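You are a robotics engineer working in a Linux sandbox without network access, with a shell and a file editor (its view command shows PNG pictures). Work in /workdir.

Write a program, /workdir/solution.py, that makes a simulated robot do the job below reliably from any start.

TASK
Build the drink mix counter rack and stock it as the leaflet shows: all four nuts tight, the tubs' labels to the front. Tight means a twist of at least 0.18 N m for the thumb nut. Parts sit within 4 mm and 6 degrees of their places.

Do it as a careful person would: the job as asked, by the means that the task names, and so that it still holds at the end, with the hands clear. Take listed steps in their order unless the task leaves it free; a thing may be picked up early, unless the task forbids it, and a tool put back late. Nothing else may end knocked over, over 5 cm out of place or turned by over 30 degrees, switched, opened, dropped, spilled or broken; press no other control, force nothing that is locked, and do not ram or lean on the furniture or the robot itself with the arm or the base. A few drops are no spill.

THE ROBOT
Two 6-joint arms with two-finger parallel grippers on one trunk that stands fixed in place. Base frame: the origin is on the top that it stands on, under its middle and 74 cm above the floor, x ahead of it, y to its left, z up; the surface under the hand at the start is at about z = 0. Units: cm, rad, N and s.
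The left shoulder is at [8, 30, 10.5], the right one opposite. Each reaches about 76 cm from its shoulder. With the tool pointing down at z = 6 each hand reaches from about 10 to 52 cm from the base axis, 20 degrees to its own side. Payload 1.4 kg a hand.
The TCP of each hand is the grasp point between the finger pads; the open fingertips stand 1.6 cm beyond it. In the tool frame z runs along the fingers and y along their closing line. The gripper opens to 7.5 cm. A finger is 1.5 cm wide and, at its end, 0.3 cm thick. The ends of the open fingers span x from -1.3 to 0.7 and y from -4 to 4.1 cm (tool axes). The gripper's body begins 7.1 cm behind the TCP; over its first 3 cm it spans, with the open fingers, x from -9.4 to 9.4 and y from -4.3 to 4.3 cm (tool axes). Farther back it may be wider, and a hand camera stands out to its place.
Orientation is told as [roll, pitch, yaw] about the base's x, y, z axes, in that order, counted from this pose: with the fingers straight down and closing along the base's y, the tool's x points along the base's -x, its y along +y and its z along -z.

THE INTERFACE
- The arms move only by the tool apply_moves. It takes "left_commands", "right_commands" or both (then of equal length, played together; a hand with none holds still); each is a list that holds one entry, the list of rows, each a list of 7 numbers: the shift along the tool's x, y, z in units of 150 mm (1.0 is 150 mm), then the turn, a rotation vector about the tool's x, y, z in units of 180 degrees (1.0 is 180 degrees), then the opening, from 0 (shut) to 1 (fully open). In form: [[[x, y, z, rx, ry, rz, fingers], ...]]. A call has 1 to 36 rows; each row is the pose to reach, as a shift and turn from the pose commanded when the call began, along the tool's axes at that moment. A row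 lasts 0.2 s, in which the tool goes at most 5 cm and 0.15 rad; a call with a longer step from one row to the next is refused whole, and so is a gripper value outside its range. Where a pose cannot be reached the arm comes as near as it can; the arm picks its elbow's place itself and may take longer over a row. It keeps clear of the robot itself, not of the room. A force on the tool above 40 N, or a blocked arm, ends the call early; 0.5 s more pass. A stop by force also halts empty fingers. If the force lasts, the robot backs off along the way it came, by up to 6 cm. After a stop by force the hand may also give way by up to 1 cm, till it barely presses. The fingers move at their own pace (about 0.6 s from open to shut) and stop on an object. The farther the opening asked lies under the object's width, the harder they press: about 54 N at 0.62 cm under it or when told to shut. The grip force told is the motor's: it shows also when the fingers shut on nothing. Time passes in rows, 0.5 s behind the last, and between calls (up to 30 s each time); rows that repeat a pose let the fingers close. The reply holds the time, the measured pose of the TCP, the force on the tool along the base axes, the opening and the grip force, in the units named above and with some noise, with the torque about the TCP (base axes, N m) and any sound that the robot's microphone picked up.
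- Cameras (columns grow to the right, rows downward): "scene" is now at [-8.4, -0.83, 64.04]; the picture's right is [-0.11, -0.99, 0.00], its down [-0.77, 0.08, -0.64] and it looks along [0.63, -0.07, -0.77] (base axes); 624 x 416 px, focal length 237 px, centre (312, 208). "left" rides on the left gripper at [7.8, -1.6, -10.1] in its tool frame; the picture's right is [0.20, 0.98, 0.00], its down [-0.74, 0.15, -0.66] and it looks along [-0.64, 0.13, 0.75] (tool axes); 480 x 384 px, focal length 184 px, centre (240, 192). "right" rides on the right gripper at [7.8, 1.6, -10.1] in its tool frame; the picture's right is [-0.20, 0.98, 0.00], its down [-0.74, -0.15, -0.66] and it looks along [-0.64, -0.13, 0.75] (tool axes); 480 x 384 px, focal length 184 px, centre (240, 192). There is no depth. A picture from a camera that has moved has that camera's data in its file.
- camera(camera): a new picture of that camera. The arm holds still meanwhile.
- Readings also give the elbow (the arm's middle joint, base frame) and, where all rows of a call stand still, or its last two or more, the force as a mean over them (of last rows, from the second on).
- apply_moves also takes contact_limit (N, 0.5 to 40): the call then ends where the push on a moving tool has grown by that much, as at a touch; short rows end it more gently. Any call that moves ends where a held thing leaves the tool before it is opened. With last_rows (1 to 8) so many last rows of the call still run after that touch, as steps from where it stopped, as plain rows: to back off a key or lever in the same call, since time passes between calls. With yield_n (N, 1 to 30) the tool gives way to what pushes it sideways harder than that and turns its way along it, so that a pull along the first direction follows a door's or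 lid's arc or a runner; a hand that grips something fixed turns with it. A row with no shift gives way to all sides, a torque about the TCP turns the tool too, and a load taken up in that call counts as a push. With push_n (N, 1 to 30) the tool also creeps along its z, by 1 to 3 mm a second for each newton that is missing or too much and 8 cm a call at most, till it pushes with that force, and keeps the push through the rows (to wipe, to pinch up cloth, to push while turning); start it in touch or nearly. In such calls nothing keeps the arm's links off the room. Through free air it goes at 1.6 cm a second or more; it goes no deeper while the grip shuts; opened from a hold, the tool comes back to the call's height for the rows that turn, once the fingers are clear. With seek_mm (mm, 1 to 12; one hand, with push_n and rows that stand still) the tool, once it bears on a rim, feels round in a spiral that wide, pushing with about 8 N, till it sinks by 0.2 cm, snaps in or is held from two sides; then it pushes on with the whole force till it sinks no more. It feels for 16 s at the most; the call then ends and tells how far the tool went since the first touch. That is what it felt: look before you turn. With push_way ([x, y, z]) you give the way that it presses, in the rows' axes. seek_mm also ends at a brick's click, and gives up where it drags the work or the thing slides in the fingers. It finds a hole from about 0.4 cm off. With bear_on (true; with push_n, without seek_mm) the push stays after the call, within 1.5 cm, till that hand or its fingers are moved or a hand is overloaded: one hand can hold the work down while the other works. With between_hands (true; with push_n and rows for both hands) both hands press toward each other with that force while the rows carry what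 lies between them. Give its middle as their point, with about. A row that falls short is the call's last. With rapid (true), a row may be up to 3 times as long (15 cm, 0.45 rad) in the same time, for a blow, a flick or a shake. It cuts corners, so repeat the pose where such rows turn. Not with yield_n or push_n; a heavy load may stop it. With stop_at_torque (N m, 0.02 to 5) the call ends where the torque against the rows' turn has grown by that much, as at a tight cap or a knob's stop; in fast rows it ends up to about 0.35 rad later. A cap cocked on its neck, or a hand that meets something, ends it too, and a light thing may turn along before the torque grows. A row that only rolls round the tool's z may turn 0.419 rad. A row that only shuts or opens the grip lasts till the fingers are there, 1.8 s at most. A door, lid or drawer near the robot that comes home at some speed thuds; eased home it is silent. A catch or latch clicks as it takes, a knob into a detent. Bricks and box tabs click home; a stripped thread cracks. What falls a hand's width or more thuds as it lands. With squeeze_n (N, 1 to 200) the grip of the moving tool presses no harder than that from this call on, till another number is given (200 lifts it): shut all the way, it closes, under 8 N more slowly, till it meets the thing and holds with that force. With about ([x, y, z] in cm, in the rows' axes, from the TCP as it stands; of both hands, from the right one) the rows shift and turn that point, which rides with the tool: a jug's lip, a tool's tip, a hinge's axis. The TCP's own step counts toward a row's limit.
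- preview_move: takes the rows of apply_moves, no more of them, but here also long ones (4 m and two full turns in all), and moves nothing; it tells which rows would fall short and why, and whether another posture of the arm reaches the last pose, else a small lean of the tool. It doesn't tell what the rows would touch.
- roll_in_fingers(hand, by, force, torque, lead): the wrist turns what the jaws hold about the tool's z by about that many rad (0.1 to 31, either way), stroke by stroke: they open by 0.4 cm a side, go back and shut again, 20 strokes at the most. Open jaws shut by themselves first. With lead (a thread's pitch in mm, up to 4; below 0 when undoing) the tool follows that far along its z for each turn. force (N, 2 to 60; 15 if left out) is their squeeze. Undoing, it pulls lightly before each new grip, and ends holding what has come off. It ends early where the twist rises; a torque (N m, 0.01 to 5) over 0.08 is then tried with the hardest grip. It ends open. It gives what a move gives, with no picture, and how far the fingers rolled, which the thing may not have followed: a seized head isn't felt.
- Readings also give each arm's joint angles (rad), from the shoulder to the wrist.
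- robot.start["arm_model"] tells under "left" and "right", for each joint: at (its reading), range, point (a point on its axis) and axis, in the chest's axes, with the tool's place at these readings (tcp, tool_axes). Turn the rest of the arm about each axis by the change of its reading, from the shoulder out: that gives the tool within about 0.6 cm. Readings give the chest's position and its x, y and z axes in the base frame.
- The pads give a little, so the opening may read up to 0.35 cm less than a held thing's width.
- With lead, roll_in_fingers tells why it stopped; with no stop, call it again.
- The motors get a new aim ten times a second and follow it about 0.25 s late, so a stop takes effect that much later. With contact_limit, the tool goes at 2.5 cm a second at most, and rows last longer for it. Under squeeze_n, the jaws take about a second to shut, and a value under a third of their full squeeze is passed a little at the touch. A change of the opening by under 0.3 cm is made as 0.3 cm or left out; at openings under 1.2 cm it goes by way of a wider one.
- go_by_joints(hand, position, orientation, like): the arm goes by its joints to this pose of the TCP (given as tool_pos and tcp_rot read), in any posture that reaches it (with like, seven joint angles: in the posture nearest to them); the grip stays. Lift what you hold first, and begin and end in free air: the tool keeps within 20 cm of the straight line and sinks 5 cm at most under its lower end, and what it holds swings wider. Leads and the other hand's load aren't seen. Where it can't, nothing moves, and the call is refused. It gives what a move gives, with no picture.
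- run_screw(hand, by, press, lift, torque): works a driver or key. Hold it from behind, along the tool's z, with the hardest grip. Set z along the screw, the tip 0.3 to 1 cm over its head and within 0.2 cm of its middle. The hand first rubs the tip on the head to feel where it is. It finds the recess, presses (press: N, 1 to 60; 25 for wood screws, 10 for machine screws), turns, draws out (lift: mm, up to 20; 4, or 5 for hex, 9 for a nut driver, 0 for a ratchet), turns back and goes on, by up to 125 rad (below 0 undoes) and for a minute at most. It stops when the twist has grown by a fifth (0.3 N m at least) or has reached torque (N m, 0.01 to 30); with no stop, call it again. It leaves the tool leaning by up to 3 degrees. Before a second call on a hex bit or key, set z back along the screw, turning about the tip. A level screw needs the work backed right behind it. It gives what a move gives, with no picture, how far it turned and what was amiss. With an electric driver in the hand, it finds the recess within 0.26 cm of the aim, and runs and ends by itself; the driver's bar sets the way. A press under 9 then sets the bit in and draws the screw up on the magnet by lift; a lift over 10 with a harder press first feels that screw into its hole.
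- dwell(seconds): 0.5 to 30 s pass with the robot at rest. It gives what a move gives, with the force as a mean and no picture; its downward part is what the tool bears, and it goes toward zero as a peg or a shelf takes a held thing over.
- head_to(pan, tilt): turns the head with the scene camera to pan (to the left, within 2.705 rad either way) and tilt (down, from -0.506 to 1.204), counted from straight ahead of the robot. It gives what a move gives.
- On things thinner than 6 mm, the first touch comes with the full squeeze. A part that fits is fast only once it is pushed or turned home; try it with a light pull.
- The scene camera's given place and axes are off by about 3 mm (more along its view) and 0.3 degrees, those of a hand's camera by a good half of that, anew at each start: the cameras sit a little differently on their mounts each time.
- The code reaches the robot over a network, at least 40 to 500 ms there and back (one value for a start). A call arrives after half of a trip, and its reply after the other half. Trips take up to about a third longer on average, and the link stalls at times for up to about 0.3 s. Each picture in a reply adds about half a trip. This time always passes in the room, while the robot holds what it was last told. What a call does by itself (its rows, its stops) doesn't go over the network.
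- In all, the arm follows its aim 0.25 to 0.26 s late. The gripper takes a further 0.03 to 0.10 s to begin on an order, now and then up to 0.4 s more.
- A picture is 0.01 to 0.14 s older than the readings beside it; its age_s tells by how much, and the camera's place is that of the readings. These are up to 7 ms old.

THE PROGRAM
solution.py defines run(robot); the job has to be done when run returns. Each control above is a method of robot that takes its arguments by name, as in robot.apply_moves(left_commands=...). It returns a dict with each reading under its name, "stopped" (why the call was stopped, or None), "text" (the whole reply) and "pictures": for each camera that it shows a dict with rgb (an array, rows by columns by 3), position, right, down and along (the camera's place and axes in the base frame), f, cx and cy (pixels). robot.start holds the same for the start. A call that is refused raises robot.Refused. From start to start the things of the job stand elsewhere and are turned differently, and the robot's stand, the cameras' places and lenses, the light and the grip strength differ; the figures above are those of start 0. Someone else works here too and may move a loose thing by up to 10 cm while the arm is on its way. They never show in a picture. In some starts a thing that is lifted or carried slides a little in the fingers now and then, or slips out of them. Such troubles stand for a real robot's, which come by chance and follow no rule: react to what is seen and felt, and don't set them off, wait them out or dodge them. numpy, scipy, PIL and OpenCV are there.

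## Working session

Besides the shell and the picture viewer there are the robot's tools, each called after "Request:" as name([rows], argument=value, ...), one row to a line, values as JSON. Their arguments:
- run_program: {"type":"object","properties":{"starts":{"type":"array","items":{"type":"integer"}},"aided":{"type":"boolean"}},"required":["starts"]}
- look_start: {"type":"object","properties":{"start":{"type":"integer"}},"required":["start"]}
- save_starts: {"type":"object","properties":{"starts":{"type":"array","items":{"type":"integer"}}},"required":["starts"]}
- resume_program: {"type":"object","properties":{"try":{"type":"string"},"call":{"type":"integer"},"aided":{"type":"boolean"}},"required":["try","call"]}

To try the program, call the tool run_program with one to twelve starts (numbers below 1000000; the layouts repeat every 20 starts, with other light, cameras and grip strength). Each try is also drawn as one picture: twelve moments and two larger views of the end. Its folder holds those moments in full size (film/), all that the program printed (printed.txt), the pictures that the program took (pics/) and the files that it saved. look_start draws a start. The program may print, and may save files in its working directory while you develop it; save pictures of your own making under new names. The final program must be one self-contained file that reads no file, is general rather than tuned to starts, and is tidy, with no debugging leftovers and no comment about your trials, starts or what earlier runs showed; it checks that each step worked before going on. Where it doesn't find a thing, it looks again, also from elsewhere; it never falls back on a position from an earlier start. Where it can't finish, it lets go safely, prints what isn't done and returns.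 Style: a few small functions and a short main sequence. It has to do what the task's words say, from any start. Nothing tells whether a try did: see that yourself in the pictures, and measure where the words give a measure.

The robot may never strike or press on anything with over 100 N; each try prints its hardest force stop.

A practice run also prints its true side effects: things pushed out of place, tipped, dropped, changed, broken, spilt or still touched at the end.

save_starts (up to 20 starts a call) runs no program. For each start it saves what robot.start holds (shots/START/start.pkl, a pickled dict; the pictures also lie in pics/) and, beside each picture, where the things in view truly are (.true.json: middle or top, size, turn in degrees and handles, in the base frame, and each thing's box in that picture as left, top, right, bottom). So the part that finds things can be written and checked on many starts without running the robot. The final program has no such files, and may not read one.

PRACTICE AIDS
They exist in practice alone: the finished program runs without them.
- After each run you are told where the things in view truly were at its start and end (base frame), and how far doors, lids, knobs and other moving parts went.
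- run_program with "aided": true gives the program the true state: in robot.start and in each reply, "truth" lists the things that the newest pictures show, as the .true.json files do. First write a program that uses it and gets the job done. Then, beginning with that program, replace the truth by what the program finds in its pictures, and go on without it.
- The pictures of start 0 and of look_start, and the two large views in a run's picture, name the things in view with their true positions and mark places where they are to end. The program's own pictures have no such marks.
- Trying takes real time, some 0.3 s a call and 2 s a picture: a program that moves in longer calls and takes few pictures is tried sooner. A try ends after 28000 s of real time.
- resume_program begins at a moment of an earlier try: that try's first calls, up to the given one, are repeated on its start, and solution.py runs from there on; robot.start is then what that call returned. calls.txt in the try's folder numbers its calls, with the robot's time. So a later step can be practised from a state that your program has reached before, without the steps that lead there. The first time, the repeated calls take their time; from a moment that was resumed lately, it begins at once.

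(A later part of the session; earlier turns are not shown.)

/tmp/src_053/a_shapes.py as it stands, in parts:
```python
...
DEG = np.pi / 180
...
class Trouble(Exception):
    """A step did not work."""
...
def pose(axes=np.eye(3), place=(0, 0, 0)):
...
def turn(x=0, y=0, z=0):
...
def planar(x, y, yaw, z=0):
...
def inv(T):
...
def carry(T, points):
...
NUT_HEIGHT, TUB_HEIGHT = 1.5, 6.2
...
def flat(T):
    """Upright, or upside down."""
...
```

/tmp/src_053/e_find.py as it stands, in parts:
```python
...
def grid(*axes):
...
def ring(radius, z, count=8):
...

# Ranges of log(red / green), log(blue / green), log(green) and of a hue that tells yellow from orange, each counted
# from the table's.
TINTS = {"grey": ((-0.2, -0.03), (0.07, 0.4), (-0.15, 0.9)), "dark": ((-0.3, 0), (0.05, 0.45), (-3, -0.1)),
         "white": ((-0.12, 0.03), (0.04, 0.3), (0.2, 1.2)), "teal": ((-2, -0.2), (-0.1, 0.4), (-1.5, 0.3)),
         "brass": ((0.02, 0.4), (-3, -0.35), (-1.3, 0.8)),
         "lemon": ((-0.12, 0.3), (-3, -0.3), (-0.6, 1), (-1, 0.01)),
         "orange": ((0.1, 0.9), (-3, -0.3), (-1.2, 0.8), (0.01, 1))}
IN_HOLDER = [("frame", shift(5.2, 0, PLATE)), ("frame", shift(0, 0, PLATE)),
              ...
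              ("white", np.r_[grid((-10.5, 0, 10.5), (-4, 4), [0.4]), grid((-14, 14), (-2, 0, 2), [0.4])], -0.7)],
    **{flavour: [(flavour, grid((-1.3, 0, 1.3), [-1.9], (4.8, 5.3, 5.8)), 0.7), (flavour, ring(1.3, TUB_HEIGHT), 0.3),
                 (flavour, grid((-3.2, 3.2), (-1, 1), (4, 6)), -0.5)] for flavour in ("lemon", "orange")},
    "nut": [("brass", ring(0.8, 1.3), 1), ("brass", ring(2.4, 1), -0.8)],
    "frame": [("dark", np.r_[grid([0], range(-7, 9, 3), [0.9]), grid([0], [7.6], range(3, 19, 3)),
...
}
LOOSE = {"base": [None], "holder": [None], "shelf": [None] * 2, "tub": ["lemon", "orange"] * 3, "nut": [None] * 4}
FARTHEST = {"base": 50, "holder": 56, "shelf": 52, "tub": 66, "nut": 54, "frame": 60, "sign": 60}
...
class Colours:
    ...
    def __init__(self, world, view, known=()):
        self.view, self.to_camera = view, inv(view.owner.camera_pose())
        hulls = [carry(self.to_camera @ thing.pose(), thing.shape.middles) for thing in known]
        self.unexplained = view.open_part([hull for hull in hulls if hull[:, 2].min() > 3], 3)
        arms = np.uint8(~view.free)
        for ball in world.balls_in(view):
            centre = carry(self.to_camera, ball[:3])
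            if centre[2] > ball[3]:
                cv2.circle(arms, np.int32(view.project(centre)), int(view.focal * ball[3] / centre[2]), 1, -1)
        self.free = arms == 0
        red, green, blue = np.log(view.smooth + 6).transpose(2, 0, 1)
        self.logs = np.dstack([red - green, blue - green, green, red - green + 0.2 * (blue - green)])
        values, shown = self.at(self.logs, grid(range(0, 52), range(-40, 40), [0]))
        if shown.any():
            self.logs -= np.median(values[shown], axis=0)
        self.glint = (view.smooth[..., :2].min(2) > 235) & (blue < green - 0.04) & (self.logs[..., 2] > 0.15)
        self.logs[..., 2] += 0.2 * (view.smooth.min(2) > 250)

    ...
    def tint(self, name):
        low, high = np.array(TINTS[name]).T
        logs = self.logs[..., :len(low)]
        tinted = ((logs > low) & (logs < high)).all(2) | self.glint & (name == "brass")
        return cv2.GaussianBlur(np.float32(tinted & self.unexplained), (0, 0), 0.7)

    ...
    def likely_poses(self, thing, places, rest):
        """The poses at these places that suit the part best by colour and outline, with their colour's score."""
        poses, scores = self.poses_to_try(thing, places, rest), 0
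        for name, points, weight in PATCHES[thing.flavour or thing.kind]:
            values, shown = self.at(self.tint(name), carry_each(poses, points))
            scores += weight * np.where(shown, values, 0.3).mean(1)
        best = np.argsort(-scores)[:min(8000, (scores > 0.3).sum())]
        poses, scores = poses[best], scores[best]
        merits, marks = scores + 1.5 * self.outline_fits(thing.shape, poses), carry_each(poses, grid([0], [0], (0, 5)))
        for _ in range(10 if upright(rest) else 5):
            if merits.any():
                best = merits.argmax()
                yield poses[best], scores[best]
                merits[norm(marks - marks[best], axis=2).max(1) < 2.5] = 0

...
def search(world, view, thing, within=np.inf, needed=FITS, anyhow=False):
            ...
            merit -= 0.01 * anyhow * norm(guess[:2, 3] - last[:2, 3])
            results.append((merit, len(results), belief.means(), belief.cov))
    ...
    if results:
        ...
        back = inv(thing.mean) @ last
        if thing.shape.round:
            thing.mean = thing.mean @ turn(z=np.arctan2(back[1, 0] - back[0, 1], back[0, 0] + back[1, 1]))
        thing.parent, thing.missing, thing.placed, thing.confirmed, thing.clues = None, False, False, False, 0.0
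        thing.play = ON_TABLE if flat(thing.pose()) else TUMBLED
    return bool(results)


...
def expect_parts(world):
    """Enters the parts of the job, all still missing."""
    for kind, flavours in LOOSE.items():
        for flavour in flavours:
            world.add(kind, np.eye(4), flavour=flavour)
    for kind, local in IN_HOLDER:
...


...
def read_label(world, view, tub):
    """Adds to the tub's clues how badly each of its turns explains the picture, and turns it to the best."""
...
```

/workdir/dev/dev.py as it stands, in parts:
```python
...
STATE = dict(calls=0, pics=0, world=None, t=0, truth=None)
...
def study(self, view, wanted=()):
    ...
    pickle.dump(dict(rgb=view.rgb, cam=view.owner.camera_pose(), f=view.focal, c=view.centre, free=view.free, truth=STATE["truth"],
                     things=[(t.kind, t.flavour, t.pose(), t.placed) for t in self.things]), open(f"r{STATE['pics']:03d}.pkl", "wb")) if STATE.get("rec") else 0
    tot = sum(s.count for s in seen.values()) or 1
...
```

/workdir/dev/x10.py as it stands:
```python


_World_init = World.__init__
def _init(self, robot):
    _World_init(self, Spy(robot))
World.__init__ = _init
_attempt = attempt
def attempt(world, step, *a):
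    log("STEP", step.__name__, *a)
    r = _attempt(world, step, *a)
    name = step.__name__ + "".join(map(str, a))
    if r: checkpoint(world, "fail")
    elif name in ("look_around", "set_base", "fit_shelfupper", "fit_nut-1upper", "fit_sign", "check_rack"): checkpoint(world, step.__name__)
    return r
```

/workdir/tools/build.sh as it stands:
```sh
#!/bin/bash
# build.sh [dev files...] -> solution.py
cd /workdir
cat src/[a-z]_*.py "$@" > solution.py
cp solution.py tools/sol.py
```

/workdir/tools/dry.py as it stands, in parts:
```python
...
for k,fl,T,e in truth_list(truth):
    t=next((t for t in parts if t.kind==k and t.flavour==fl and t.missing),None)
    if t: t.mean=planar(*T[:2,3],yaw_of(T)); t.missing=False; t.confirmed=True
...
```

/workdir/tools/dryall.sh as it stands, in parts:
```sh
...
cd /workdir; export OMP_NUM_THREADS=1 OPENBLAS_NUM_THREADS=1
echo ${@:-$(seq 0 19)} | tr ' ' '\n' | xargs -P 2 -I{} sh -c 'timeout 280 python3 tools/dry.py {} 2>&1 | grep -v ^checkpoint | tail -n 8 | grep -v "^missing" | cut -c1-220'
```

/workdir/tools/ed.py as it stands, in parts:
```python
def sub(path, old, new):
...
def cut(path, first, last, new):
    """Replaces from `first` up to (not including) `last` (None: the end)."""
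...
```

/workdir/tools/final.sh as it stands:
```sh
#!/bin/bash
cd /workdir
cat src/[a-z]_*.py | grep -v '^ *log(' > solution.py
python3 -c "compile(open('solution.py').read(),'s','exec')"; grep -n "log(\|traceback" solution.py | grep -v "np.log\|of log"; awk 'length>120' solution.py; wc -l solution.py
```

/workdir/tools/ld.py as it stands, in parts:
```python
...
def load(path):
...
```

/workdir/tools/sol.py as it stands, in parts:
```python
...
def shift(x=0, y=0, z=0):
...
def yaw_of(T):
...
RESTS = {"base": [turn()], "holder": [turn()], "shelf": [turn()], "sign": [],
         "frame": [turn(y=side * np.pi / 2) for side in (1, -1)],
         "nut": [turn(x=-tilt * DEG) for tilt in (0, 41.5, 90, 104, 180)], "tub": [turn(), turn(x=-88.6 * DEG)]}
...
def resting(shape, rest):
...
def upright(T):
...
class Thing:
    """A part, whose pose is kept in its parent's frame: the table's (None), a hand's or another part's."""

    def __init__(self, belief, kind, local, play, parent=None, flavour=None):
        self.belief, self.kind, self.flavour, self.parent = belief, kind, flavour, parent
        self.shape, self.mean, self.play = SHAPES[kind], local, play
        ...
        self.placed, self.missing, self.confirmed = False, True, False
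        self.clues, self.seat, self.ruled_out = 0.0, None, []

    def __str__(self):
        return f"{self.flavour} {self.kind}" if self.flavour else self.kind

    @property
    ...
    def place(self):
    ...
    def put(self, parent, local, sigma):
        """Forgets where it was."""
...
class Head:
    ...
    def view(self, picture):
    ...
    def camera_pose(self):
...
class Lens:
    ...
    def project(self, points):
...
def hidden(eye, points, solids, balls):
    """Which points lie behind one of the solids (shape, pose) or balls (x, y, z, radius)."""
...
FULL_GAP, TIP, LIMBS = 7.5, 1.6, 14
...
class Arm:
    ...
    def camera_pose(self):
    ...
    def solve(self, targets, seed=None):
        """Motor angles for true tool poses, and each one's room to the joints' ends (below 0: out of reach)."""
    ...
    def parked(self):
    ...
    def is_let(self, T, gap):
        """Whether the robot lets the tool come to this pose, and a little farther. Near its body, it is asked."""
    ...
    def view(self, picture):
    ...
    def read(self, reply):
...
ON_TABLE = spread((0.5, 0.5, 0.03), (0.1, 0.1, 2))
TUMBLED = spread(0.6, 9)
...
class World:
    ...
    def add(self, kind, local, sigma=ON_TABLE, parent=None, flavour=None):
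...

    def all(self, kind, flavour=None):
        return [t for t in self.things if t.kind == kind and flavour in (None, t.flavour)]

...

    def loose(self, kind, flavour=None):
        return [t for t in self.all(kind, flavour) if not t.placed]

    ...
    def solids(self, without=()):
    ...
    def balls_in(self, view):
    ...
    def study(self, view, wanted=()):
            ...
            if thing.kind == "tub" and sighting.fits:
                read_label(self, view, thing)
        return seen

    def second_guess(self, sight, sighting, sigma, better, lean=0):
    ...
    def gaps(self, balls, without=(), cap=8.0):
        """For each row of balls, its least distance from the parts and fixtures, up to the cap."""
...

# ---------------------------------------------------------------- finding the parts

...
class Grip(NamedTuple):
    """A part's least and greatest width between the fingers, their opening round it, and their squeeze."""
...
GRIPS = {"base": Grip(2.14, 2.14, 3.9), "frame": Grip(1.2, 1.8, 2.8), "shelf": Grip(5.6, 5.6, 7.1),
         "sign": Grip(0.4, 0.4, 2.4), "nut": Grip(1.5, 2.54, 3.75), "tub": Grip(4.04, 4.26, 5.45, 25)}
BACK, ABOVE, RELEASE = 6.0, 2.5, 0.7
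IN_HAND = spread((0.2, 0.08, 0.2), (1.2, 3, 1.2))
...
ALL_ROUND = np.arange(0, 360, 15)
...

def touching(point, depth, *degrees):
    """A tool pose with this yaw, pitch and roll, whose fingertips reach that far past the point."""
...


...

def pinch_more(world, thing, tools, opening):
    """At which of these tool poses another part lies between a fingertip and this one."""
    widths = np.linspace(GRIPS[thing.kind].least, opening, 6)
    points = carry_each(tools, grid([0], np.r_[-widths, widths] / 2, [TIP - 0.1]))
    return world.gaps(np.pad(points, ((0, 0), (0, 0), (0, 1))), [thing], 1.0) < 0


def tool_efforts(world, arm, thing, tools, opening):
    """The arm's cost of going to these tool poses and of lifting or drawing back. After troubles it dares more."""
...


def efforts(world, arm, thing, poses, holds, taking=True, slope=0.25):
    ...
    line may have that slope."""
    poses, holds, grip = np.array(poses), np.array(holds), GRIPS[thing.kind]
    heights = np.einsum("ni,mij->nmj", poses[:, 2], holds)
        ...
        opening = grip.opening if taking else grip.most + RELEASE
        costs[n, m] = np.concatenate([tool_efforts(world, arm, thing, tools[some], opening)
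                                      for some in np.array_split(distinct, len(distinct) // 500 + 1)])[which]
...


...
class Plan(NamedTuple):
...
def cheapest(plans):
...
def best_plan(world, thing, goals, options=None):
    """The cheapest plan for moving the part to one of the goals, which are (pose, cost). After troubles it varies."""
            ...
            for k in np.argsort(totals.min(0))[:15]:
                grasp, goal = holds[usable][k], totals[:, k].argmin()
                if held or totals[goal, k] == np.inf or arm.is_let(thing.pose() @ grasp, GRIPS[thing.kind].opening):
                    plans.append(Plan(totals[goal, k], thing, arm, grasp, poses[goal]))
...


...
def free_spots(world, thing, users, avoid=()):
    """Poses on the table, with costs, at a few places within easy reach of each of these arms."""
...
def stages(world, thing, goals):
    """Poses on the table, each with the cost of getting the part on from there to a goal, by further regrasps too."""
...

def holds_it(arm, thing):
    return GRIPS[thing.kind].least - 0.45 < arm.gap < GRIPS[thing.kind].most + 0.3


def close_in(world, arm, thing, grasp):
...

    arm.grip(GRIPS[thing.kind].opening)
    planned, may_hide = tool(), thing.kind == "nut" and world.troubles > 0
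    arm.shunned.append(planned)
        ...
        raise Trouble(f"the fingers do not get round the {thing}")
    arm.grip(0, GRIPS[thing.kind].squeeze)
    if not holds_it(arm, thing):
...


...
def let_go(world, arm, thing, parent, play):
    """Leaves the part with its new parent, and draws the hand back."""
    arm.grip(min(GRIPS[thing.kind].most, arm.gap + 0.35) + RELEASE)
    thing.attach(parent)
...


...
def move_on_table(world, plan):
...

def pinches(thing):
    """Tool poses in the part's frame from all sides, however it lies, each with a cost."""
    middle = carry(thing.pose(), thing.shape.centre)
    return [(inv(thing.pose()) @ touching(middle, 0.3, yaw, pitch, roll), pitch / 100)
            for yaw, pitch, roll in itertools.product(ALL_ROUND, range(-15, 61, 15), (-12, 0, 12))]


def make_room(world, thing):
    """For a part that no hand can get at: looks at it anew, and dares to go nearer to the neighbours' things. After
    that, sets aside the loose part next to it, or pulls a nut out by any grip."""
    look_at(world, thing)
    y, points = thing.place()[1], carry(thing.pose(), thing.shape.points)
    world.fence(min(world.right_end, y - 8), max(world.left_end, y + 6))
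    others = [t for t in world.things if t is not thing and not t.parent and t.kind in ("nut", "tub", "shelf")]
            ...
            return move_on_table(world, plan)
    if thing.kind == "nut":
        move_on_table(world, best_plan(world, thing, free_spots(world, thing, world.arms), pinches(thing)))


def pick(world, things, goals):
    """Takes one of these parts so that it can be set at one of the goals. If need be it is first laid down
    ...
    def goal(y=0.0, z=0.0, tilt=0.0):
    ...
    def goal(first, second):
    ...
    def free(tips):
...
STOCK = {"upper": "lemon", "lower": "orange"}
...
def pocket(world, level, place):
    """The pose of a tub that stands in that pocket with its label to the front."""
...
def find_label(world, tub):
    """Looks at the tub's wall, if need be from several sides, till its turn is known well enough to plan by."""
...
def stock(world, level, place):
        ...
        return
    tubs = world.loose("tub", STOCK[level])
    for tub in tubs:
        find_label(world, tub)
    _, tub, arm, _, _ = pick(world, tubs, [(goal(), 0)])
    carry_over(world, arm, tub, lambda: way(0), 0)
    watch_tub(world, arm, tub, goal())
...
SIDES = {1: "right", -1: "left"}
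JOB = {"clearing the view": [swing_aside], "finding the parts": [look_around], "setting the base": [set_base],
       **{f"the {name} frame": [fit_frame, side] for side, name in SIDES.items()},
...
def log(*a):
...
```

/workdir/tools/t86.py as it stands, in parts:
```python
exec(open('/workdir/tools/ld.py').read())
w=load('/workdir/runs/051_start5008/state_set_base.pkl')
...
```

View /workdir/view/m.png

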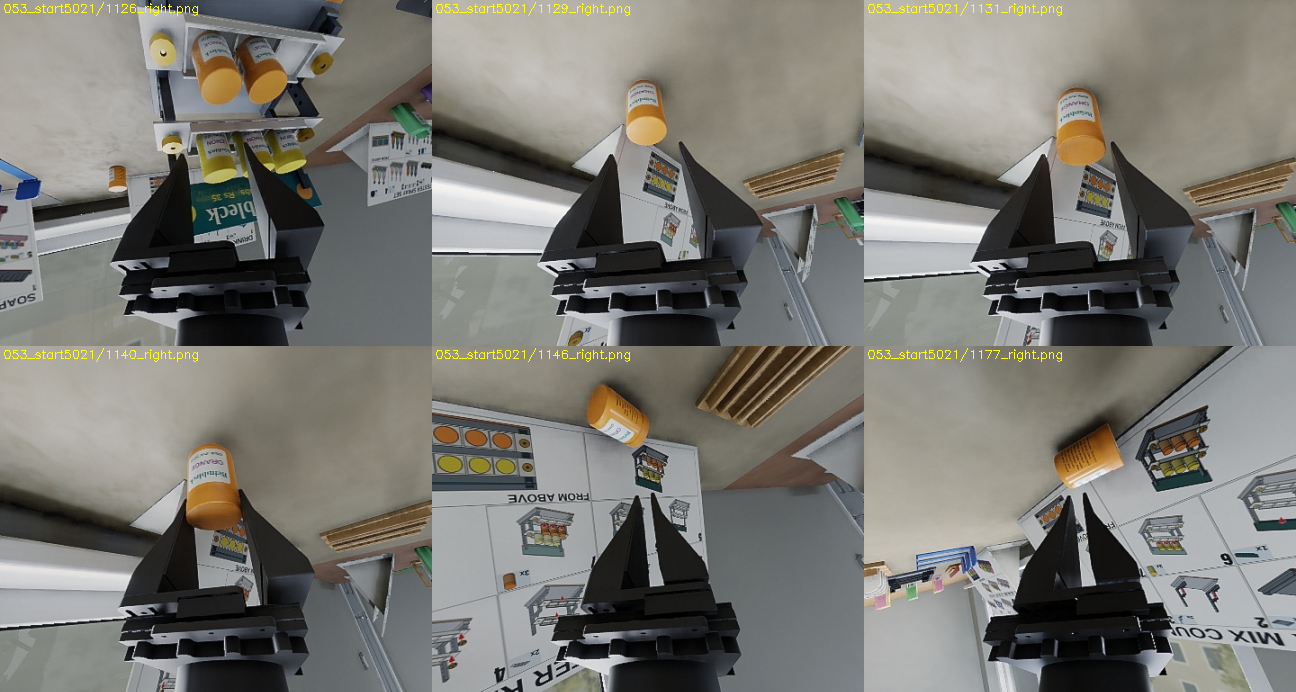

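```bash
cd /workdir && python3 - <<'E'
exec(open('tools/ed.py').read())
# flavours by ranking
sub('b','''parent=None, flavour=None):
        self.belief, self.kind, self.flavour, self.parent = belief, kind, flavour, parent''','''parent=None):
        self.belief, self.kind, self.parent = belief, kind, parent''')
sub('b','''        self.clues, self.seat, self.ruled_out = 0.0, None, []
''','''        self.clues, self.hues, self.seat, self.ruled_out = 0.0, [], None, []
''')
sub('b','''        return f"{self.flavour} {self.kind}" if self.flavour else self.kind
''','''        return self.kind
''')
sub('d','''parent=None, flavour=None):
        self.things.append(Thing(self.belief, kind, local, sigma, parent, flavour))''','''parent=None):
        self.things.append(Thing(self.belief, kind, local, sigma, parent))''')
sub('d','''    def all(self, kind, flavour=None):
        return [t for t in self.things if t.kind == kind and flavour in (None, t.flavour)]''','''    def all(self, kind):
        return [t for t in self.things if t.kind == kind]''')
sub('d','''    def loose(self, kind, flavour=None):
        return [t for t in self.all(kind, flavour) if not t.placed]''','''    def loose(self, kind):
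        return [t for t in self.all(kind) if not t.placed]''')
sub('d','''                read_label(self, view, thing)
''','''                read_label(self, view, thing)
                read_hue(self, view, thing)
''')
sub('e','''# Ranges of log(red / green), log(blue / green), log(green) and of a hue that tells yellow from orange, each counted
# from the table's.
''','''# Ranges of log(red / green), log(blue / green) and log(green), each counted from the table's.
''')
sub('e','''         "brass": ((0.02, 0.4), (-3, -0.35), (-1.3, 0.8)),
         "lemon": ((-0.12, 0.3), (-3, -0.3), (-0.6, 1), (-1, 0.01)),
         "orange": ((0.1, 0.9), (-3, -0.3), (-1.2, 0.8), (0.01, 1))}''','''         "brass": ((0.02, 0.4), (-3, -0.35), (-1.3, 0.8)), "citrus": ((-0.15, 0.9), (-3, -0.25), (-1.2, 1))}''')
sub('e','''    **{flavour: [(flavour, grid((-1.3, 0, 1.3), [-1.9], (4.8, 5.3, 5.8)), 0.7), (flavour, ring(1.3, TUB_HEIGHT), 0.3),
                 (flavour, grid((-3.2, 3.2), (-1, 1), (4, 6)), -0.5)] for flavour in ("lemon", "orange")},
''','''    "tub": [("citrus", grid((-1.3, 0, 1.3), [-1.9], (4.8, 5.3, 5.8)), 0.7), ("citrus", ring(1.3, TUB_HEIGHT), 0.3),
            ("citrus", grid((-3.2, 3.2), (-1, 1), (4, 6)), -0.5)],
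''')
sub('e','''LOOSE = {"base": [None], "holder": [None], "shelf": [None] * 2, "tub": ["lemon", "orange"] * 3, "nut": [None] * 4}''','''LOOSE = {"base": 1, "holder": 1, "shelf": 2, "tub": 6, "nut": 4}''')
sub('e','''np.dstack([red - green, blue - green, green, red - green + 0.2 * (blue - green)])''','''np.dstack([red - green, blue - green, green])''')
sub('e','''        logs = self.logs[..., :len(low)]
        tinted = ((logs > low) & (logs < high)).all(2)''','''        tinted = ((self.logs > low) & (self.logs < high)).all(2)''')
sub('e','PATCHES[thing.flavour or thing.kind]','PATCHES[thing.kind]')
sub('e','''    for kind, flavours in LOOSE.items():
        for flavour in flavours:
            world.add(kind, np.eye(4), flavour=flavour)''','''    for kind, count in LOOSE.items():
        for _ in range(count):
            world.add(kind, np.eye(4))''')
sub('e','''        thing.play = ON_TABLE if flat(thing.pose()) else TUMBLED
''','''        thing.play, thing.hues = ON_TABLE if flat(thing.pose()) else TUMBLED, []
        if thing.kind == "tub":
            read_hue(world, view, thing)
''')
s=open('src/e_find.py').read()
s+='''

IN_TUB = np.concatenate([ring(1.6, z, 16) for z in np.arange(0.8, 6, 0.5)])


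def read_hue(world, view, tub):
    """Notes how red the tub's strongly coloured spots are in the picture: 0 for yellow, 1 for red."""
    camera, points = view.owner.camera_pose(), carry(tub.pose(), IN_TUB)
    index = view.index(view.project(carry(inv(camera), points)))
    shown = view.free[index] & ~hidden(camera[:3, 3], points, world.solids([tub]), world.balls_in(view))
    red, green, blue = view.smooth[index].T + 5
    strong = shown & (blue < 0.55 * red) & (red > 30)
    if strong.sum() > 15:
        tub.hues.append(np.median((red - green)[strong] / (red - blue)[strong]))


def hue(tub):
    return np.median(tub.hues or 0.25)


def flavour(world, tub):
    """The yellower half of the tubs is lemon."""
    tubs = sorted(world.all("tub"), key=hue)
    return "lemon" if tubs.index(tub) < len(tubs) / 2 else "orange"
'''
open('src/e_find.py','w').write(s)
sub('j','''    tubs = world.loose("tub", STOCK[level])
    for tub in tubs:
        find_label(world, tub)
    _, tub, arm, _, _ = pick(world, tubs, [(goal(), 0)])
''','''    for tub in world.loose("tub"):
        find_label(world, tub)
    _, tub, arm, _, _ = pick(world, [t for t in world.loose("tub") if flavour(world, t) == STOCK[level]], [(goal(), 0)])
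    if flavour(world, tub) != STOCK[level]:
        raise Trouble("the tub in the hand is of the other flavour")
''')
# pulling a tub out
sub('f','''BACK, ABOVE, RELEASE =''','''END_TO_END = Grip(TUB_HEIGHT, TUB_HEIGHT, FULL_GAP, 25)
BACK, ABOVE, RELEASE =''')
sub('f','''def touching(point''','''def grip_on(thing, grasp):
    return END_TO_END if thing.kind == "tub" and abs(grasp[2, 1]) > 0.8 else GRIPS[thing.kind]


def touching(point''')
sub('f','''def pinch_more(world, thing, tools, opening):
    """At which of these tool poses another part lies between a fingertip and this one."""
    widths = np.linspace(GRIPS[thing.kind].least, opening, 6)
''','''def pinch_more(world, thing, tools, width, opening):
    """At which of these tool poses another part lies between a fingertip and this one."""
    widths = np.linspace(width, opening, 6)
''')
sub('f','def tool_efforts(world, arm, thing, tools, opening):','def tool_efforts(world, arm, thing, tools, width, opening):')
sub('f','pinch_more(world, thing, tools, opening)\n','pinch_more(world, thing, tools, width, opening)\n')
sub('f','np.array(poses), np.array(holds), GRIPS[thing.kind]','np.array(poses), np.array(holds), grip_on(thing, holds[0])')
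sub('f','tool_efforts(world, arm, thing, tools[some], opening)','tool_efforts(world, arm, thing, tools[some], grip.least, opening)')
sub('f','''                grasp, goal = holds[usable][k], totals[:, k].argmin()
                if held or totals[goal, k] == np.inf or arm.is_let(thing.pose() @ grasp, GRIPS[thing.kind].opening):''','''                grasp, goal = holds[usable][k], totals[:, k].argmin()
                if held or totals[goal, k] == np.inf or arm.is_let(thing.pose() @ grasp, grip_on(thing, grasp).opening):''')
sub('f','''def holds_it(arm, thing):
    return GRIPS[thing.kind].least - 0.45 < arm.gap < GRIPS[thing.kind].most + 0.3
''','''def holds_it(arm, thing):
    grip = grip_on(thing, inv(thing.pose()) @ arm.pose())
    return grip.least - 0.45 < arm.gap < grip.most + 0.3
''')
sub('f','''    arm.grip(GRIPS[thing.kind].opening)
''','''    arm.grip(grip_on(thing, grasp).opening)
''')
sub('f','arm.grip(0, GRIPS[thing.kind].squeeze)','arm.grip(0, grip_on(thing, grasp).squeeze)')
sub('f','arm.grip(min(GRIPS[thing.kind].most, arm.gap + 0.35) + RELEASE)','arm.grip(min(grip_on(thing, inv(thing.mean)).most, arm.gap + 0.35) + RELEASE)')
cut('f','def pinches(thing):','def make_room','''def pinches(thing):
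    """Sets of grasps for pulling a nut or a tub out of a tight place; the second set for a tub takes it end to end."""
    pairs, middle = itertools.product, carry(thing.pose(), thing.shape.centre)
    if thing.kind == "nut":
        return [[(inv(thing.pose()) @ touching(middle, 0.3, yaw, pitch, roll), pitch / 100)
                 for yaw, pitch, roll in pairs(ALL_ROUND, range(-15, 61, 15), (-12, 0, 12))]]
    return [[(touching((0, 0, z), 1.0, yaw, pitch), abs(z - 3) / 4)
             for z, yaw, pitch in pairs((1, 2, 3.5), ALL_ROUND, range(-165, 166, 15))],
            [(planar(0, 0, spin * DEG, TUB_HEIGHT / 2) @ turn(x=np.pi / 2) @ touching((0, 0, 0), 0.7, yaw, 0), 0.5)
             for spin, yaw in pairs(range(0, 360, 10), (0, 180))]]


''')
sub('f','or pulls a nut out by any grip."""','or pulls a nut or a tub out by any grip."""')
sub('f','''    if thing.kind == "nut":
        move_on_table(world, best_plan(world, thing, free_spots(world, thing, world.arms), pinches(thing)))
''','''    if thing.shape.round:
        spots = free_spots(world, thing, world.arms)
        move_on_table(world, cheapest(best_plan(world, thing, spots, options) for options in pinches(thing)))
''')
E
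grep -n "self.round" src/a_shapes.py; grep -n "LOOSE" src/*.py | cut -c1-140; tools/final.sh; export OMP_NUM_THREADS=1; time (ls -d runs/053_* runs/051_* | xargs -P2 -n6 python3 tools/tubsurvey.py)
```

```text
123:        self.rounds, self.round = list(rounds), not len(boxes)
159:        for x, y, r, bottom, top in self.rounds:
175:        for x, y, r, bottom, top in self.rounds:
197:        walls = [(x + r * np.cos(a), y + r * np.sin(a), z) for x, y, r, *ends in self.rounds
src/e_find.py:37:LOOSE = {"base": 1, "holder": 1, "shelf": 2, "tub": 6, "nut": 4}
src/e_find.py:209:    for kind, count in LOOSE.items():
src/i_nuts.py:6:LOOSE_GAP, THREAD, TWIST = GRIPS["nut"].most + 0.8, 0.1, 0.36
src/i_nuts.py:33:        return ((room > 0.02) & (world.clearance(arm, Q, LOOSE_GAP, [nut], bare=True) > 0.25 - daring)
src/i_nuts.py:34:                & (world.gaps(arm.balls(Q, LOOSE_GAP)[:, 3:], all_but_frames) > 0.9 - daring))
src/i_nuts.py:69:    arm.opening = LOOSE_GAP
src/i_nuts.py:96:    world.work_with(arm).grip(LOOSE_GAP)
src/k_main.py:53:    if thing.kind in LOOSE:
2792 solution.py
051_start5006 miss [] o(50,15)0.44 l(51,7)-0.00 l(49,-1)-0.00 o(50,-10)0.45 o(44,-21)0.45 l(57,-24)0.10
051_start5000 miss [] o(46,-4)0.41 l(50,-13)0.01 l(51,-20)0.01 o(50,-29)0.43 o(52,-36)0.50 l(51,-49)0.07
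051_start5007 miss [] o(49,-2)0.43 l(44,-9)0.02 l(45,-17)0.04 o(45,-24)0.47 o(48,-32)0.49 l(56,-42)0.13
051_start5001 miss [] o(48,3)0.40 l(49,-5)0.07 l(49,-13)0.10 o(49,-21)0.48 o(50,-28)0.51 l(58,-33)0.13
051_start5008 miss [] o(47,2)0.49 l(46,-8)0.11 l(44,-15)0.11 o(47,-24)0.50 o(47,-32)0.50 l(43,-43)0.17
051_start5002 miss [] o(40,-5)0.38 l(49,-9)0.10 l(50,-19)0.08 o(48,-29)0.45 o(54,-39)0.43 l(55,-49)0.12
051_start5009 miss [] o(44,5)0.43 l(49,-3)0.08 l(49,-10)0.06 o(45,-18)0.45 o(50,-26)0.44 l(49,-37)0.10
051_start5003 miss [] o(49,-7)0.46 l(49,-15)0.14 l(51,-22)0.14 o(51,-30)0.50 o(46,-37)0.51 l(57,-45)0.18
051_start5010 miss ['nut'] o(48,27)0.42 l(51,18)0.09 l(51,5)0.10 o(42,-4)0.48 o(51,-5)0.45 l(57,-14)0.13
051_start5004 miss [] o(43,1)0.46 l(41,-9)0.11 l(48,-17)0.12 o(44,-25)0.48 o(44,-33)0.49 l(47,-43)0.14
051_start5011 miss [] o(49,-1)0.44 l(50,-9)0.05 l(49,-17)0.07 o(47,-25)0.46 o(50,-35)0.45 l(52,-45)0.10
051_start5005 miss [] o(44,-2)0.40 l(43,-10)0.09 l(46,-17)0.10 o(43,-25)0.49 o(45,-32)0.48 l(51,-42)0.09
053_start5012 miss [] o(48,6)0.45 l(50,-2)0.09 l(48,-11)0.06 o(48,-19)0.47 o(51,-26)0.47 l(54,-34)0.15
053_start5018 miss [] o(44,6)0.40 l(49,-4)-0.00 l(52,-12)0.02 o(48,-19)0.46 o(52,-31)0.48 l(63,-36)0.08
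053_start5013 miss [] o(47,15)0.33 l(50,7)-0.04 l(49,-4)0.00 o(51,-13)0.44 o(42,-15)0.47 l(50,-23)0.11
053_start5019 miss [] o(49,4)0.43 l(49,-4)0.06 l(46,-11)0.06 o(45,-19)0.48 o(49,-30)0.48 l(58,-40)0.09
053_start5020 miss [] o(46,-5)0.43 l(49,-13)0.09 l(50,-21)0.10 o(49,-29)0.47 o(51,-36)0.50 l(49,-49)0.11
053_start5014 miss [] o(52,-6)0.49 l(49,-15)0.09 l(50,-23)0.10 o(47,-30)0.49 o(51,-37)0.48 l(58,-45)0.16
053_start5021 miss [] o(48,3)0.43 l(49,-5)0.03 l(49,-13)0.02 o(49,-21)0.48 o(50,-28)0.50 l(58,-32)0.09
053_start5015 miss [] o(42,1)0.44 l(46,-8)0.05 l(45,-16)0.03 o(44,-24)0.48 o(46,-32)0.49 l(46,-44)0.05
053_start5022 miss [] o(40,-5)0.47 l(49,-9)0.07 l(49,-19)0.08 o(47,-29)0.52 o(53,-39)0.51 l(54,-48)0.16
053_start5016 miss [] o(50,4)0.45 l(51,-4)0.11 l(47,-12)0.11 o(49,-19)0.46 o(49,-28)0.44 l(54,-38)0.15
053_start5023 miss [] o(48,-6)0.45 l(48,-14)0.08 l(50,-21)0.08 o(50,-29)0.47 o(45,-37)0.51 l(55,-44)0.12
053_start5017 miss [] o(47,-6)0.44 l(48,-13)0.08 l(47,-21)0.08 o(50,-29)0.48 o(44,-39)0.46 l(53,-49)0.12
real	0m50.319s
user	1m32.102s
sys	0m6.449s
```

```bash
cd /workdir && export OMP_NUM_THREADS=1; ls -d runs/0[3-5]*_start* | grep -v "runs/05[13]" | wc -l; (ls -d runs/0[3-5]*_start* | grep -v "runs/05[13]" | tail -100 | xargs -P1 -n20 python3 tools/tubsurvey.py > /tmp/ts_new.txt 2>&1 &) ; sed -i 's/t.kind, t.flavour, t.pose()/t.kind, None, t.pose()/' dev/dev.py; grep -n "def restore" -A22 dev/dev.py; python3 - <<'E'
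s=open('tools/dry.py').read()
s=s.replace("t.kind==k and t.flavour==fl and t.missing),None)","t.kind==k and t.missing),None)\n    if t and fl: t.hues=[0.1 if fl=='lemon' else 0.45]")
open('tools/dry.py','w').write(s)
E
sed -n 45,80p tools/dry.py | cut -c1-200
```

```text
102
130:def restore(robot, path):
131-    world, state, pan = pickle.load(open(path, "rb"))
132-    STATE.update(state)
133-    spy = Spy(robot); spy.start = {**robot.start, "head pan, tilt": pan}
134-    for o in (world, *world.arms): o.robot = spy
135-    for t in world.things: t.shape = SHAPES[t.kind]; t.clues = getattr(t, 'clues', 0.0); t.confirmed = getattr(t, 'confirmed', True); t.ruled_out = []
136-    world.troubles = 0; world.surveyed = True
137-    for a in world.arms: a.friction = getattr(a, "friction", FRICTION); a.shunned = []
138-    if isinstance(world.fixtures, list): world.fixtures = dict(zip(["pole", "left", "right", "leaflet"], world.fixtures)); world.fence(world.right_end, world.left_end)
139-    if "t" in robot.start and "left_tool_pos" in robot.start:
140-        for a in world.arms:
141-            lead = a.lead; a.read(robot.start); a.lead = lead
142-    return world
143-
144-
145-for _n in "close_in let_go move_on_table find_again search drag choose_site calibrate sweep carry_over enter fit_frame fit_shelf set_nut fit_nut look_at inspect fit_sign stock recover search_near make_room put_away stands_in_slot".split():
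146-    if _n in globals(): traced(_n)
def grip(self,gap,force=200):
    self.opening=min(gap,FULL_GAP); self.gap=self.opening; ROWS[0]+=5
    if gap==0:
        t=min(w.things,key=lambda t:t.shape.distance(carry(inv(t.pose()),[self.pose()[:3,3]+self.pose()[:3,2]]))[0]); self.gap=GRIPS[t.kind].least
Arm.grip=grip
holds_it=lambda a,t:True
search=lambda *a,**k:True
shows=lambda *a:True
label_doubt=lambda t:0
def search_near(w,place,things,*a):
    for t in things: t.missing=False
    return []
def drag(w,base,way):
    count,holds=plan_drag(w,base,way); log('drag',count,'of',len(way))
    if count<min(3,len(way)): raise Trouble('the hands cannot slide the base on')
    w.park(w.right)
    for arm,g in zip(w.arms,holds): close_in(w,arm,base,g)
    base.put(None,way[count-1]@planar(*rng.normal(size=3)*[.3,.3,.02]),ON_TABLE)
    for arm,g in zip(w.arms,holds):
        arm.q=arm.solve(base.pose()@g)[0][0]; arm.grip(2.84)
    for arm in w.arms: back_off(w,arm)
def fit_nut(w,side,level):
    nut=w.at('nut',stud(w,side,level)) or set_nut(w,side,level)
    foot=stud(w,side,level)[:3,3]
    arm,pitch,low,high=plan_strokes(w,nut,foot)
    w.work_with(arm).grip(LOOSE_GAP); reach(w,arm,*[nut_tool(foot,pitch,high,t) for t in (3,2.3)])
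    arm.advance(nut_tool(foot,pitch,high)); nut.mean=nut.mean@shift(z=-.55); back_off(w,arm)
for a in w.arms: a.q=a.solve(a.parked())[0][0]
out=[]
try:
    for step,*args in [(set_base,),(fit_frame,1),(fit_frame,-1),(fit_shelf,'lower'),(fit_shelf,'upper'),*[(fit_nut,s,l) for l in STEPS for s in (1,-1)],(fit_sign,),*[(stock,l,p) for l in STOCK for p i
        EV.clear(); r=_attempt(w,step,*args)
        if r: raise Trouble(r)
        out.append(step.__name__.replace('fit_','')[:2]+''.join('D' if e.startswith('drag') else 'm' if e.startswith('move_on') else '!' if e.startswith('TROUBLE') else '' for e in EV)+''.join(':'+'/'
        out[-1]+=''.join(e[e.index(']')+1:] for e in EV if 'plan site' in e)
        for e in dict.fromkeys(EV):
```

```bash
cd /workdir && export OMP_NUM_THREADS=1; sed -i "s/t.ruled_out = \[\]$/t.ruled_out = []; t.hues = getattr(t, 'hues', [0.1 if getattr(t, 'flavour', 0) == 'lemon' else 0.45])/" dev/dev.py; tools/build.sh dev/dev.py dev/x10.py; tools/final.sh; cat > /tmp/t2.py <<'E'
exec(open('/workdir/tools/ld.py').read())
log=lambda *a:None
rng=np.random.default_rng(int(sys.argv[1]))
for run in sys.argv[2:]:
  w=load(f'runs/051_start{run}/state_fit_sign.pkl'); w.troubles=3
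  for a in w.arms: a.q=a.solve(a.parked())[0][0]
  tubs=w.all('tub'); tub=tubs[0]
  for t in tubs[1:]: t.missing=True
  L,T=w.fixtures['leaflet']
  for k in range(8):
    # roll till it touches something
    while True:
        P=planar(rng.uniform(15,48),rng.uniform(-35,25),rng.uniform(0,2*np.pi))@resting(tub.shape,RESTS['tub'][1])
        def gap(P):
            pts=carry(P,tub.shape.points); w.fixtures['leaflet']=L,shift(x=1)@T
            g=w.gaps(np.pad(pts,((0,0),(0,1)))[None],[tub])[0]; w.fixtures['leaflet']=L,T
            return g
        if gap(P)<0.5: continue
        d=P[:3,0]*rng.choice((-1,1)); d[2]=0
        for i in range(150):
            P=shift(*d*0.15)@P
            if gap(P)<0.1: break
        else: continue
        if k<4 and P[0,3]<45: continue
        if w.right_end<P[1,3]<w.left_end and P[0,3]>3: break
    tub.put(None,P,TUMBLED); t0=time.time()
    goals=[(pocket(w,'lower',1),0)]
    p=best_plan(w,tub,goals); s=best_plan(w,tub,stages(w,tub,goals))
    spots=free_spots(w,tub,w.arms); r=[best_plan(w,tub,spots,o).cost for o in pinches(tub)]
    print(run,carry(P,(0,0,3.1))[:2].round(),'axis',round(np.arctan2(P[1,2],P[0,2])/DEG),'plan %.1f stage %.1f'%(p.cost,s.cost),'rescue',np.round(r,1),'%.0fs'%(time.time()-t0),flush=True)
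E
time python3 /tmp/t2.py 0 5001 5000 5004; cat /tmp/ts_new.txt | wc -l
```

```text
2792 solution.py
5001 [ 53. -44.] axis 39 plan inf stage 6.8 rescue [2.1 1.4] 3s
5001 [49.  7.] axis 3 plan inf stage 6.7 rescue [3.4 1.1] 3s
5001 [ 47. -44.] axis -139 plan inf stage inf rescue [1.1 1.9] 2s
5001 [55.  3.] axis 92 plan inf stage inf rescue [inf 1.6] 2s
5001 [41.  6.] axis -155 plan inf stage 3.6 rescue [1.3 1.2] 4s
5001 [30.  5.] axis 76 plan inf stage 3.9 rescue [1.5 inf] 4s
5001 [55. -0.] axis -91 plan inf stage inf rescue [inf 2.1] 2s
5001 [ 30. -11.] axis -87 plan inf stage 3.2 rescue [1.5 inf] 4s
5000 [54. -3.] axis 86 plan inf stage inf rescue [inf 1.3] 2s
5000 [ 53. -33.] axis 66 plan inf stage inf rescue [2.6 2.1] 3s
5000 [ 53. -20.] axis 23 plan inf stage inf rescue [0.6 inf] 3s
5000 [53. -4.] axis -58 plan inf stage inf rescue [2.2 2.8] 3s
5000 [25. 19.] axis 121 plan inf stage 6.4 rescue [2.5 1.7] 3s
5000 [ 33. -11.] axis 179 plan inf stage 8.3 rescue [2.  1.6] 3s
5000 [54. -9.] axis 87 plan inf stage inf rescue [inf 1.7] 2s
5000 [43.  3.] axis 176 plan inf stage inf rescue [inf 1.5] 2s
5004 [ 49. -28.] axis 68 plan inf stage inf rescue [2.5 1.9] 2s
5004 [46.  3.] axis 84 plan inf stage 5.0 rescue [0.6 0.7] 5s
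5004 [48. -2.] axis 149 plan inf stage 3.8 rescue [0.9 inf] 4s
5004 [ 48. -11.] axis 161 plan 3.1 stage 2.9 rescue [0.9 inf] 3s
5004 [ 11. -37.] axis -72 plan inf stage inf rescue [inf inf] 2s
5004 [ 27. -47.] axis 8 plan inf stage inf rescue [inf 1.1] 2s
5004 [32.  1.] axis -132 plan inf stage 8.4 rescue [1.4 0.9] 3s
5004 [ 29. -12.] axis 45 plan inf stage 3.3 rescue [1.8 1.7] 3s
20
real	1m11.707s
user	1m10.692s
sys	0m0.087s
```

```bash
cd /workdir && cat > dev/x12.py <<'E'


def lay(world, k):
    tub = sorted(world.all("tub"), key=lambda t: -t.place()[1])[k]
    STATE["tub"] = world.things.index(tub); STATE["y"] = tub.place()[1]
    find_label(world, tub)
    lying = resting(tub.shape, RESTS["tub"][1])
    goals = [(planar(*s[:2, 3], yaw_of(s)) @ lying @ turn(z=a * DEG), c) for s, c in free_spots(world, tub, world.arms)[::3] for a in range(0, 360, 45)]
    if upright(tub.pose()): move_on_table(world, best_plan(world, tub, goals))

def to_leaflet(world):
    tub = world.things[STATE["tub"]]
    T = tub.pose(); spin = np.arctan2(-T[2, 0], -T[2, 1]); foot = world.fixtures["leaflet"][1][0, 3] + 1
    goals = [(planar(foot - 2.4, STATE["y"] + dy, a * DEG) @ shift(y=-3.1) @ resting(tub.shape, RESTS["tub"][1]) @ turn(z=spin + s * DEG), abs(dy) / 5) for dy in (-2, 0, 2, 4) for a in (0, 180) for s in range(-40, 41, 10)]
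    plan = best_plan(world, tub, goals, pinches(tub)[1]); log("   plan", plan.cost)
    move_on_table(world, plan)

def stand(world):
    tub = world.things[STATE["tub"]]
    goals = [s for s in free_spots(world, tub, world.arms) if upright(s[0])]
    move_on_table(world, pick(world, [tub], goals))
    log("   hues", [np.round(np.percentile(t.hues, (0, 50, 100)), 2).tolist() + [len(t.hues)] for t in world.all("tub")])

JOB = {"clearing the view": [swing_aside], "finding the parts": [look_around], "lay": [lay, 0], "to": [to_leaflet], "stand": [stand]}
E
tools/build.sh dev/dev.py dev/x10.py dev/x12.py; sleep 100; wc -l /tmp/ts_new.txt
```

```text
52 /tmp/ts_new.txt
```

Request:
run_program(starts=[221,237], aided=true)

```text
start 221: the program ran to its end; ended at 376 s after 144 calls; force stops 0; side effects: none; picture: runs/054_start221/film.png
truly, at the start (base frame, cm): counter rack base middle [32.7, -8.0, 1.3], turned -90.0 degrees; side frame middle [40.7, 16.3, 10.7], turned -93.0 degrees; side frame middle [40.4, 11.1, 10.7], turned -93.0 degrees; header sign middle [41.0, 21.5, 4.6], turned -3.0 degrees; small shelf middle [30.5, -31.2, 0.9], turned 180.0 degrees; orange drink mix tub middle [47.9, 3.6, 3.1], turned -64.0 degrees; orange drink mix tub middle [49.4, -20.2, 3.1], turned -22.0 degrees; orange drink mix tub middle [50.4, -27.5, 3.1], turned -32.0 degrees; small shelf middle [31.8, -40.3, 0.9], turned 1.0 degrees; lemon drink mix tub middle [48.8, -4.5, 3.1], turned -130.0 degrees; lemon drink mix tub middle [48.6, -12.4, 3.1], turned -82.0 degrees; lemon drink mix tub middle [58.1, -32.2, 3.1], turned 16.0 degrees; thumb nut middle [11.8, 22.2, 0.8], turned -57.0 degrees; thumb nut middle [19.5, 21.7, 0.8], turned 104.0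 degrees; thumb nut middle [26.6, 13.5, 0.8], turned -74.0 degrees; thumb nut middle [11.2, -0.6, 0.8], turned -172.0 degrees
truly, at the end (base frame, cm): counter rack base middle [32.7, -8.0, 1.3], turned -90.0 degrees; side frame middle [40.7, 16.3, 10.7], turned -93.0 degrees; side frame middle [40.4, 11.1, 10.7], turned -93.0 degrees; header sign middle [41.0, 21.5, 4.6], turned -3.0 degrees; small shelf middle [30.5, -31.2, 0.9], turned 180.0 degrees; orange drink mix tub middle [38.3, 34.6, 3.1], turned -120.0 degrees; orange drink mix tub middle [49.4, -20.2, 3.1], turned -22.0 degrees; orange drink mix tub middle [50.4, -27.5, 3.1], turned -32.0 degrees; small shelf middle [31.8, -40.3, 0.9], turned 1.0 degrees; lemon drink mix tub middle [48.8, -4.5, 3.1], turned -130.0 degrees; lemon drink mix tub middle [48.6, -12.4, 3.1], turned -82.0 degrees; lemon drink mix tub middle [58.1, -32.2, 3.1], turned 16.0 degrees; thumb nut middle [11.8, 22.2, 0.8], turned -57.0 degrees; thumb nut middle [19.5, 21.7, 0.8], turned 104.0 degrees; thumb nut middle [26.6, 13.5, 0.8], turned -74.0 degrees; thumb nut middle [11.2, -0.6, 0.8], turned -172.0 degrees
checkpoint look_around 37 115.6
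A trouble in to_leaflet: the tub has been moved.
A trouble in stand: neither hand can take the tub to its place.

start 237: the program ran to its end; ended at 343 s after 143 calls; force stops 0; side effects: none; picture: runs/054_start237/film.png
truly, at the start (base frame, cm): counter rack base middle [29.8, -18.6, 1.3], turned -86.0 degrees; side frame middle [41.3, 7.7, 10.7], turned -101.0 degrees; side frame middle [40.3, 2.6, 10.7], turned -101.0 degrees; header sign middle [42.3, 12.8, 4.6], turned -11.0 degrees; small shelf middle [26.6, -39.3, 0.9], turned 1.0 degrees; orange drink mix tub middle [46.4, -6.4, 3.1], turned -62.0 degrees; orange drink mix tub middle [49.4, -29.2, 3.1], turned -41.0 degrees; orange drink mix tub middle [44.0, -39.6, 3.1], turned -90.0 degrees; small shelf middle [32.7, -49.7, 0.9], turned -3.0 degrees; lemon drink mix tub middle [48.0, -14.0, 3.1], turned -130.0 degrees; lemon drink mix tub middle [46.2, -21.5, 3.1], turned -65.0 degrees; lemon drink mix tub middle [52.7, -49.7, 3.1], turned 10.0 degrees; thumb nut middle [15.4, 14.5, 0.8], turned -80.0 degrees; thumb nut middle [23.1, 9.0, 0.8], turned -121.0 degrees; thumb nut middle [16.2, -9.3, 0.8], turned -96.0 degrees; thumb nut middle [22.8, 0.3, 0.8], turned -17.0 degrees
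truly, at the end (base frame, cm): counter rack base middle [29.8, -18.6, 1.3], turned -86.0 degrees; side frame middle [41.3, 7.7, 10.7], turned -101.0 degrees; side frame middle [40.3, 2.6, 10.7], turned -101.0 degrees; header sign middle [42.3, 12.8, 4.6], turned -11.0 degrees; small shelf middle [26.6, -39.3, 0.9], turned 1.0 degrees; orange drink mix tub middle [25.7, 23.2, 3.1], turned -105.0 degrees; orange drink mix tub middle [49.4, -29.2, 3.1], turned -41.0 degrees; orange drink mix tub middle [44.0, -39.6, 3.1], turned -90.0 degrees; small shelf middle [32.7, -49.7, 0.9], turned -3.0 degrees; lemon drink mix tub middle [47.9, -14.8, 3.1], turned -130.0 degrees; lemon drink mix tub middle [46.2, -21.5, 3.1], turned -65.0 degrees; lemon drink mix tub middle [52.7, -49.7, 3.1], turned 10.0 degrees; thumb nut middle [15.4, 14.5, 0.8], turned -80.0 degrees; thumb nut middle [23.1, 9.0, 0.8], turned -121.0 degrees; thumb nut middle [16.2, -9.3, 0.8], turned -96.0 degrees; thumb nut middle [22.8, 0.3, 0.8], turned -17.0 degrees
checkpoint look_around 39 115.4
A trouble in stand: neither hand can take the tub to its place.
```

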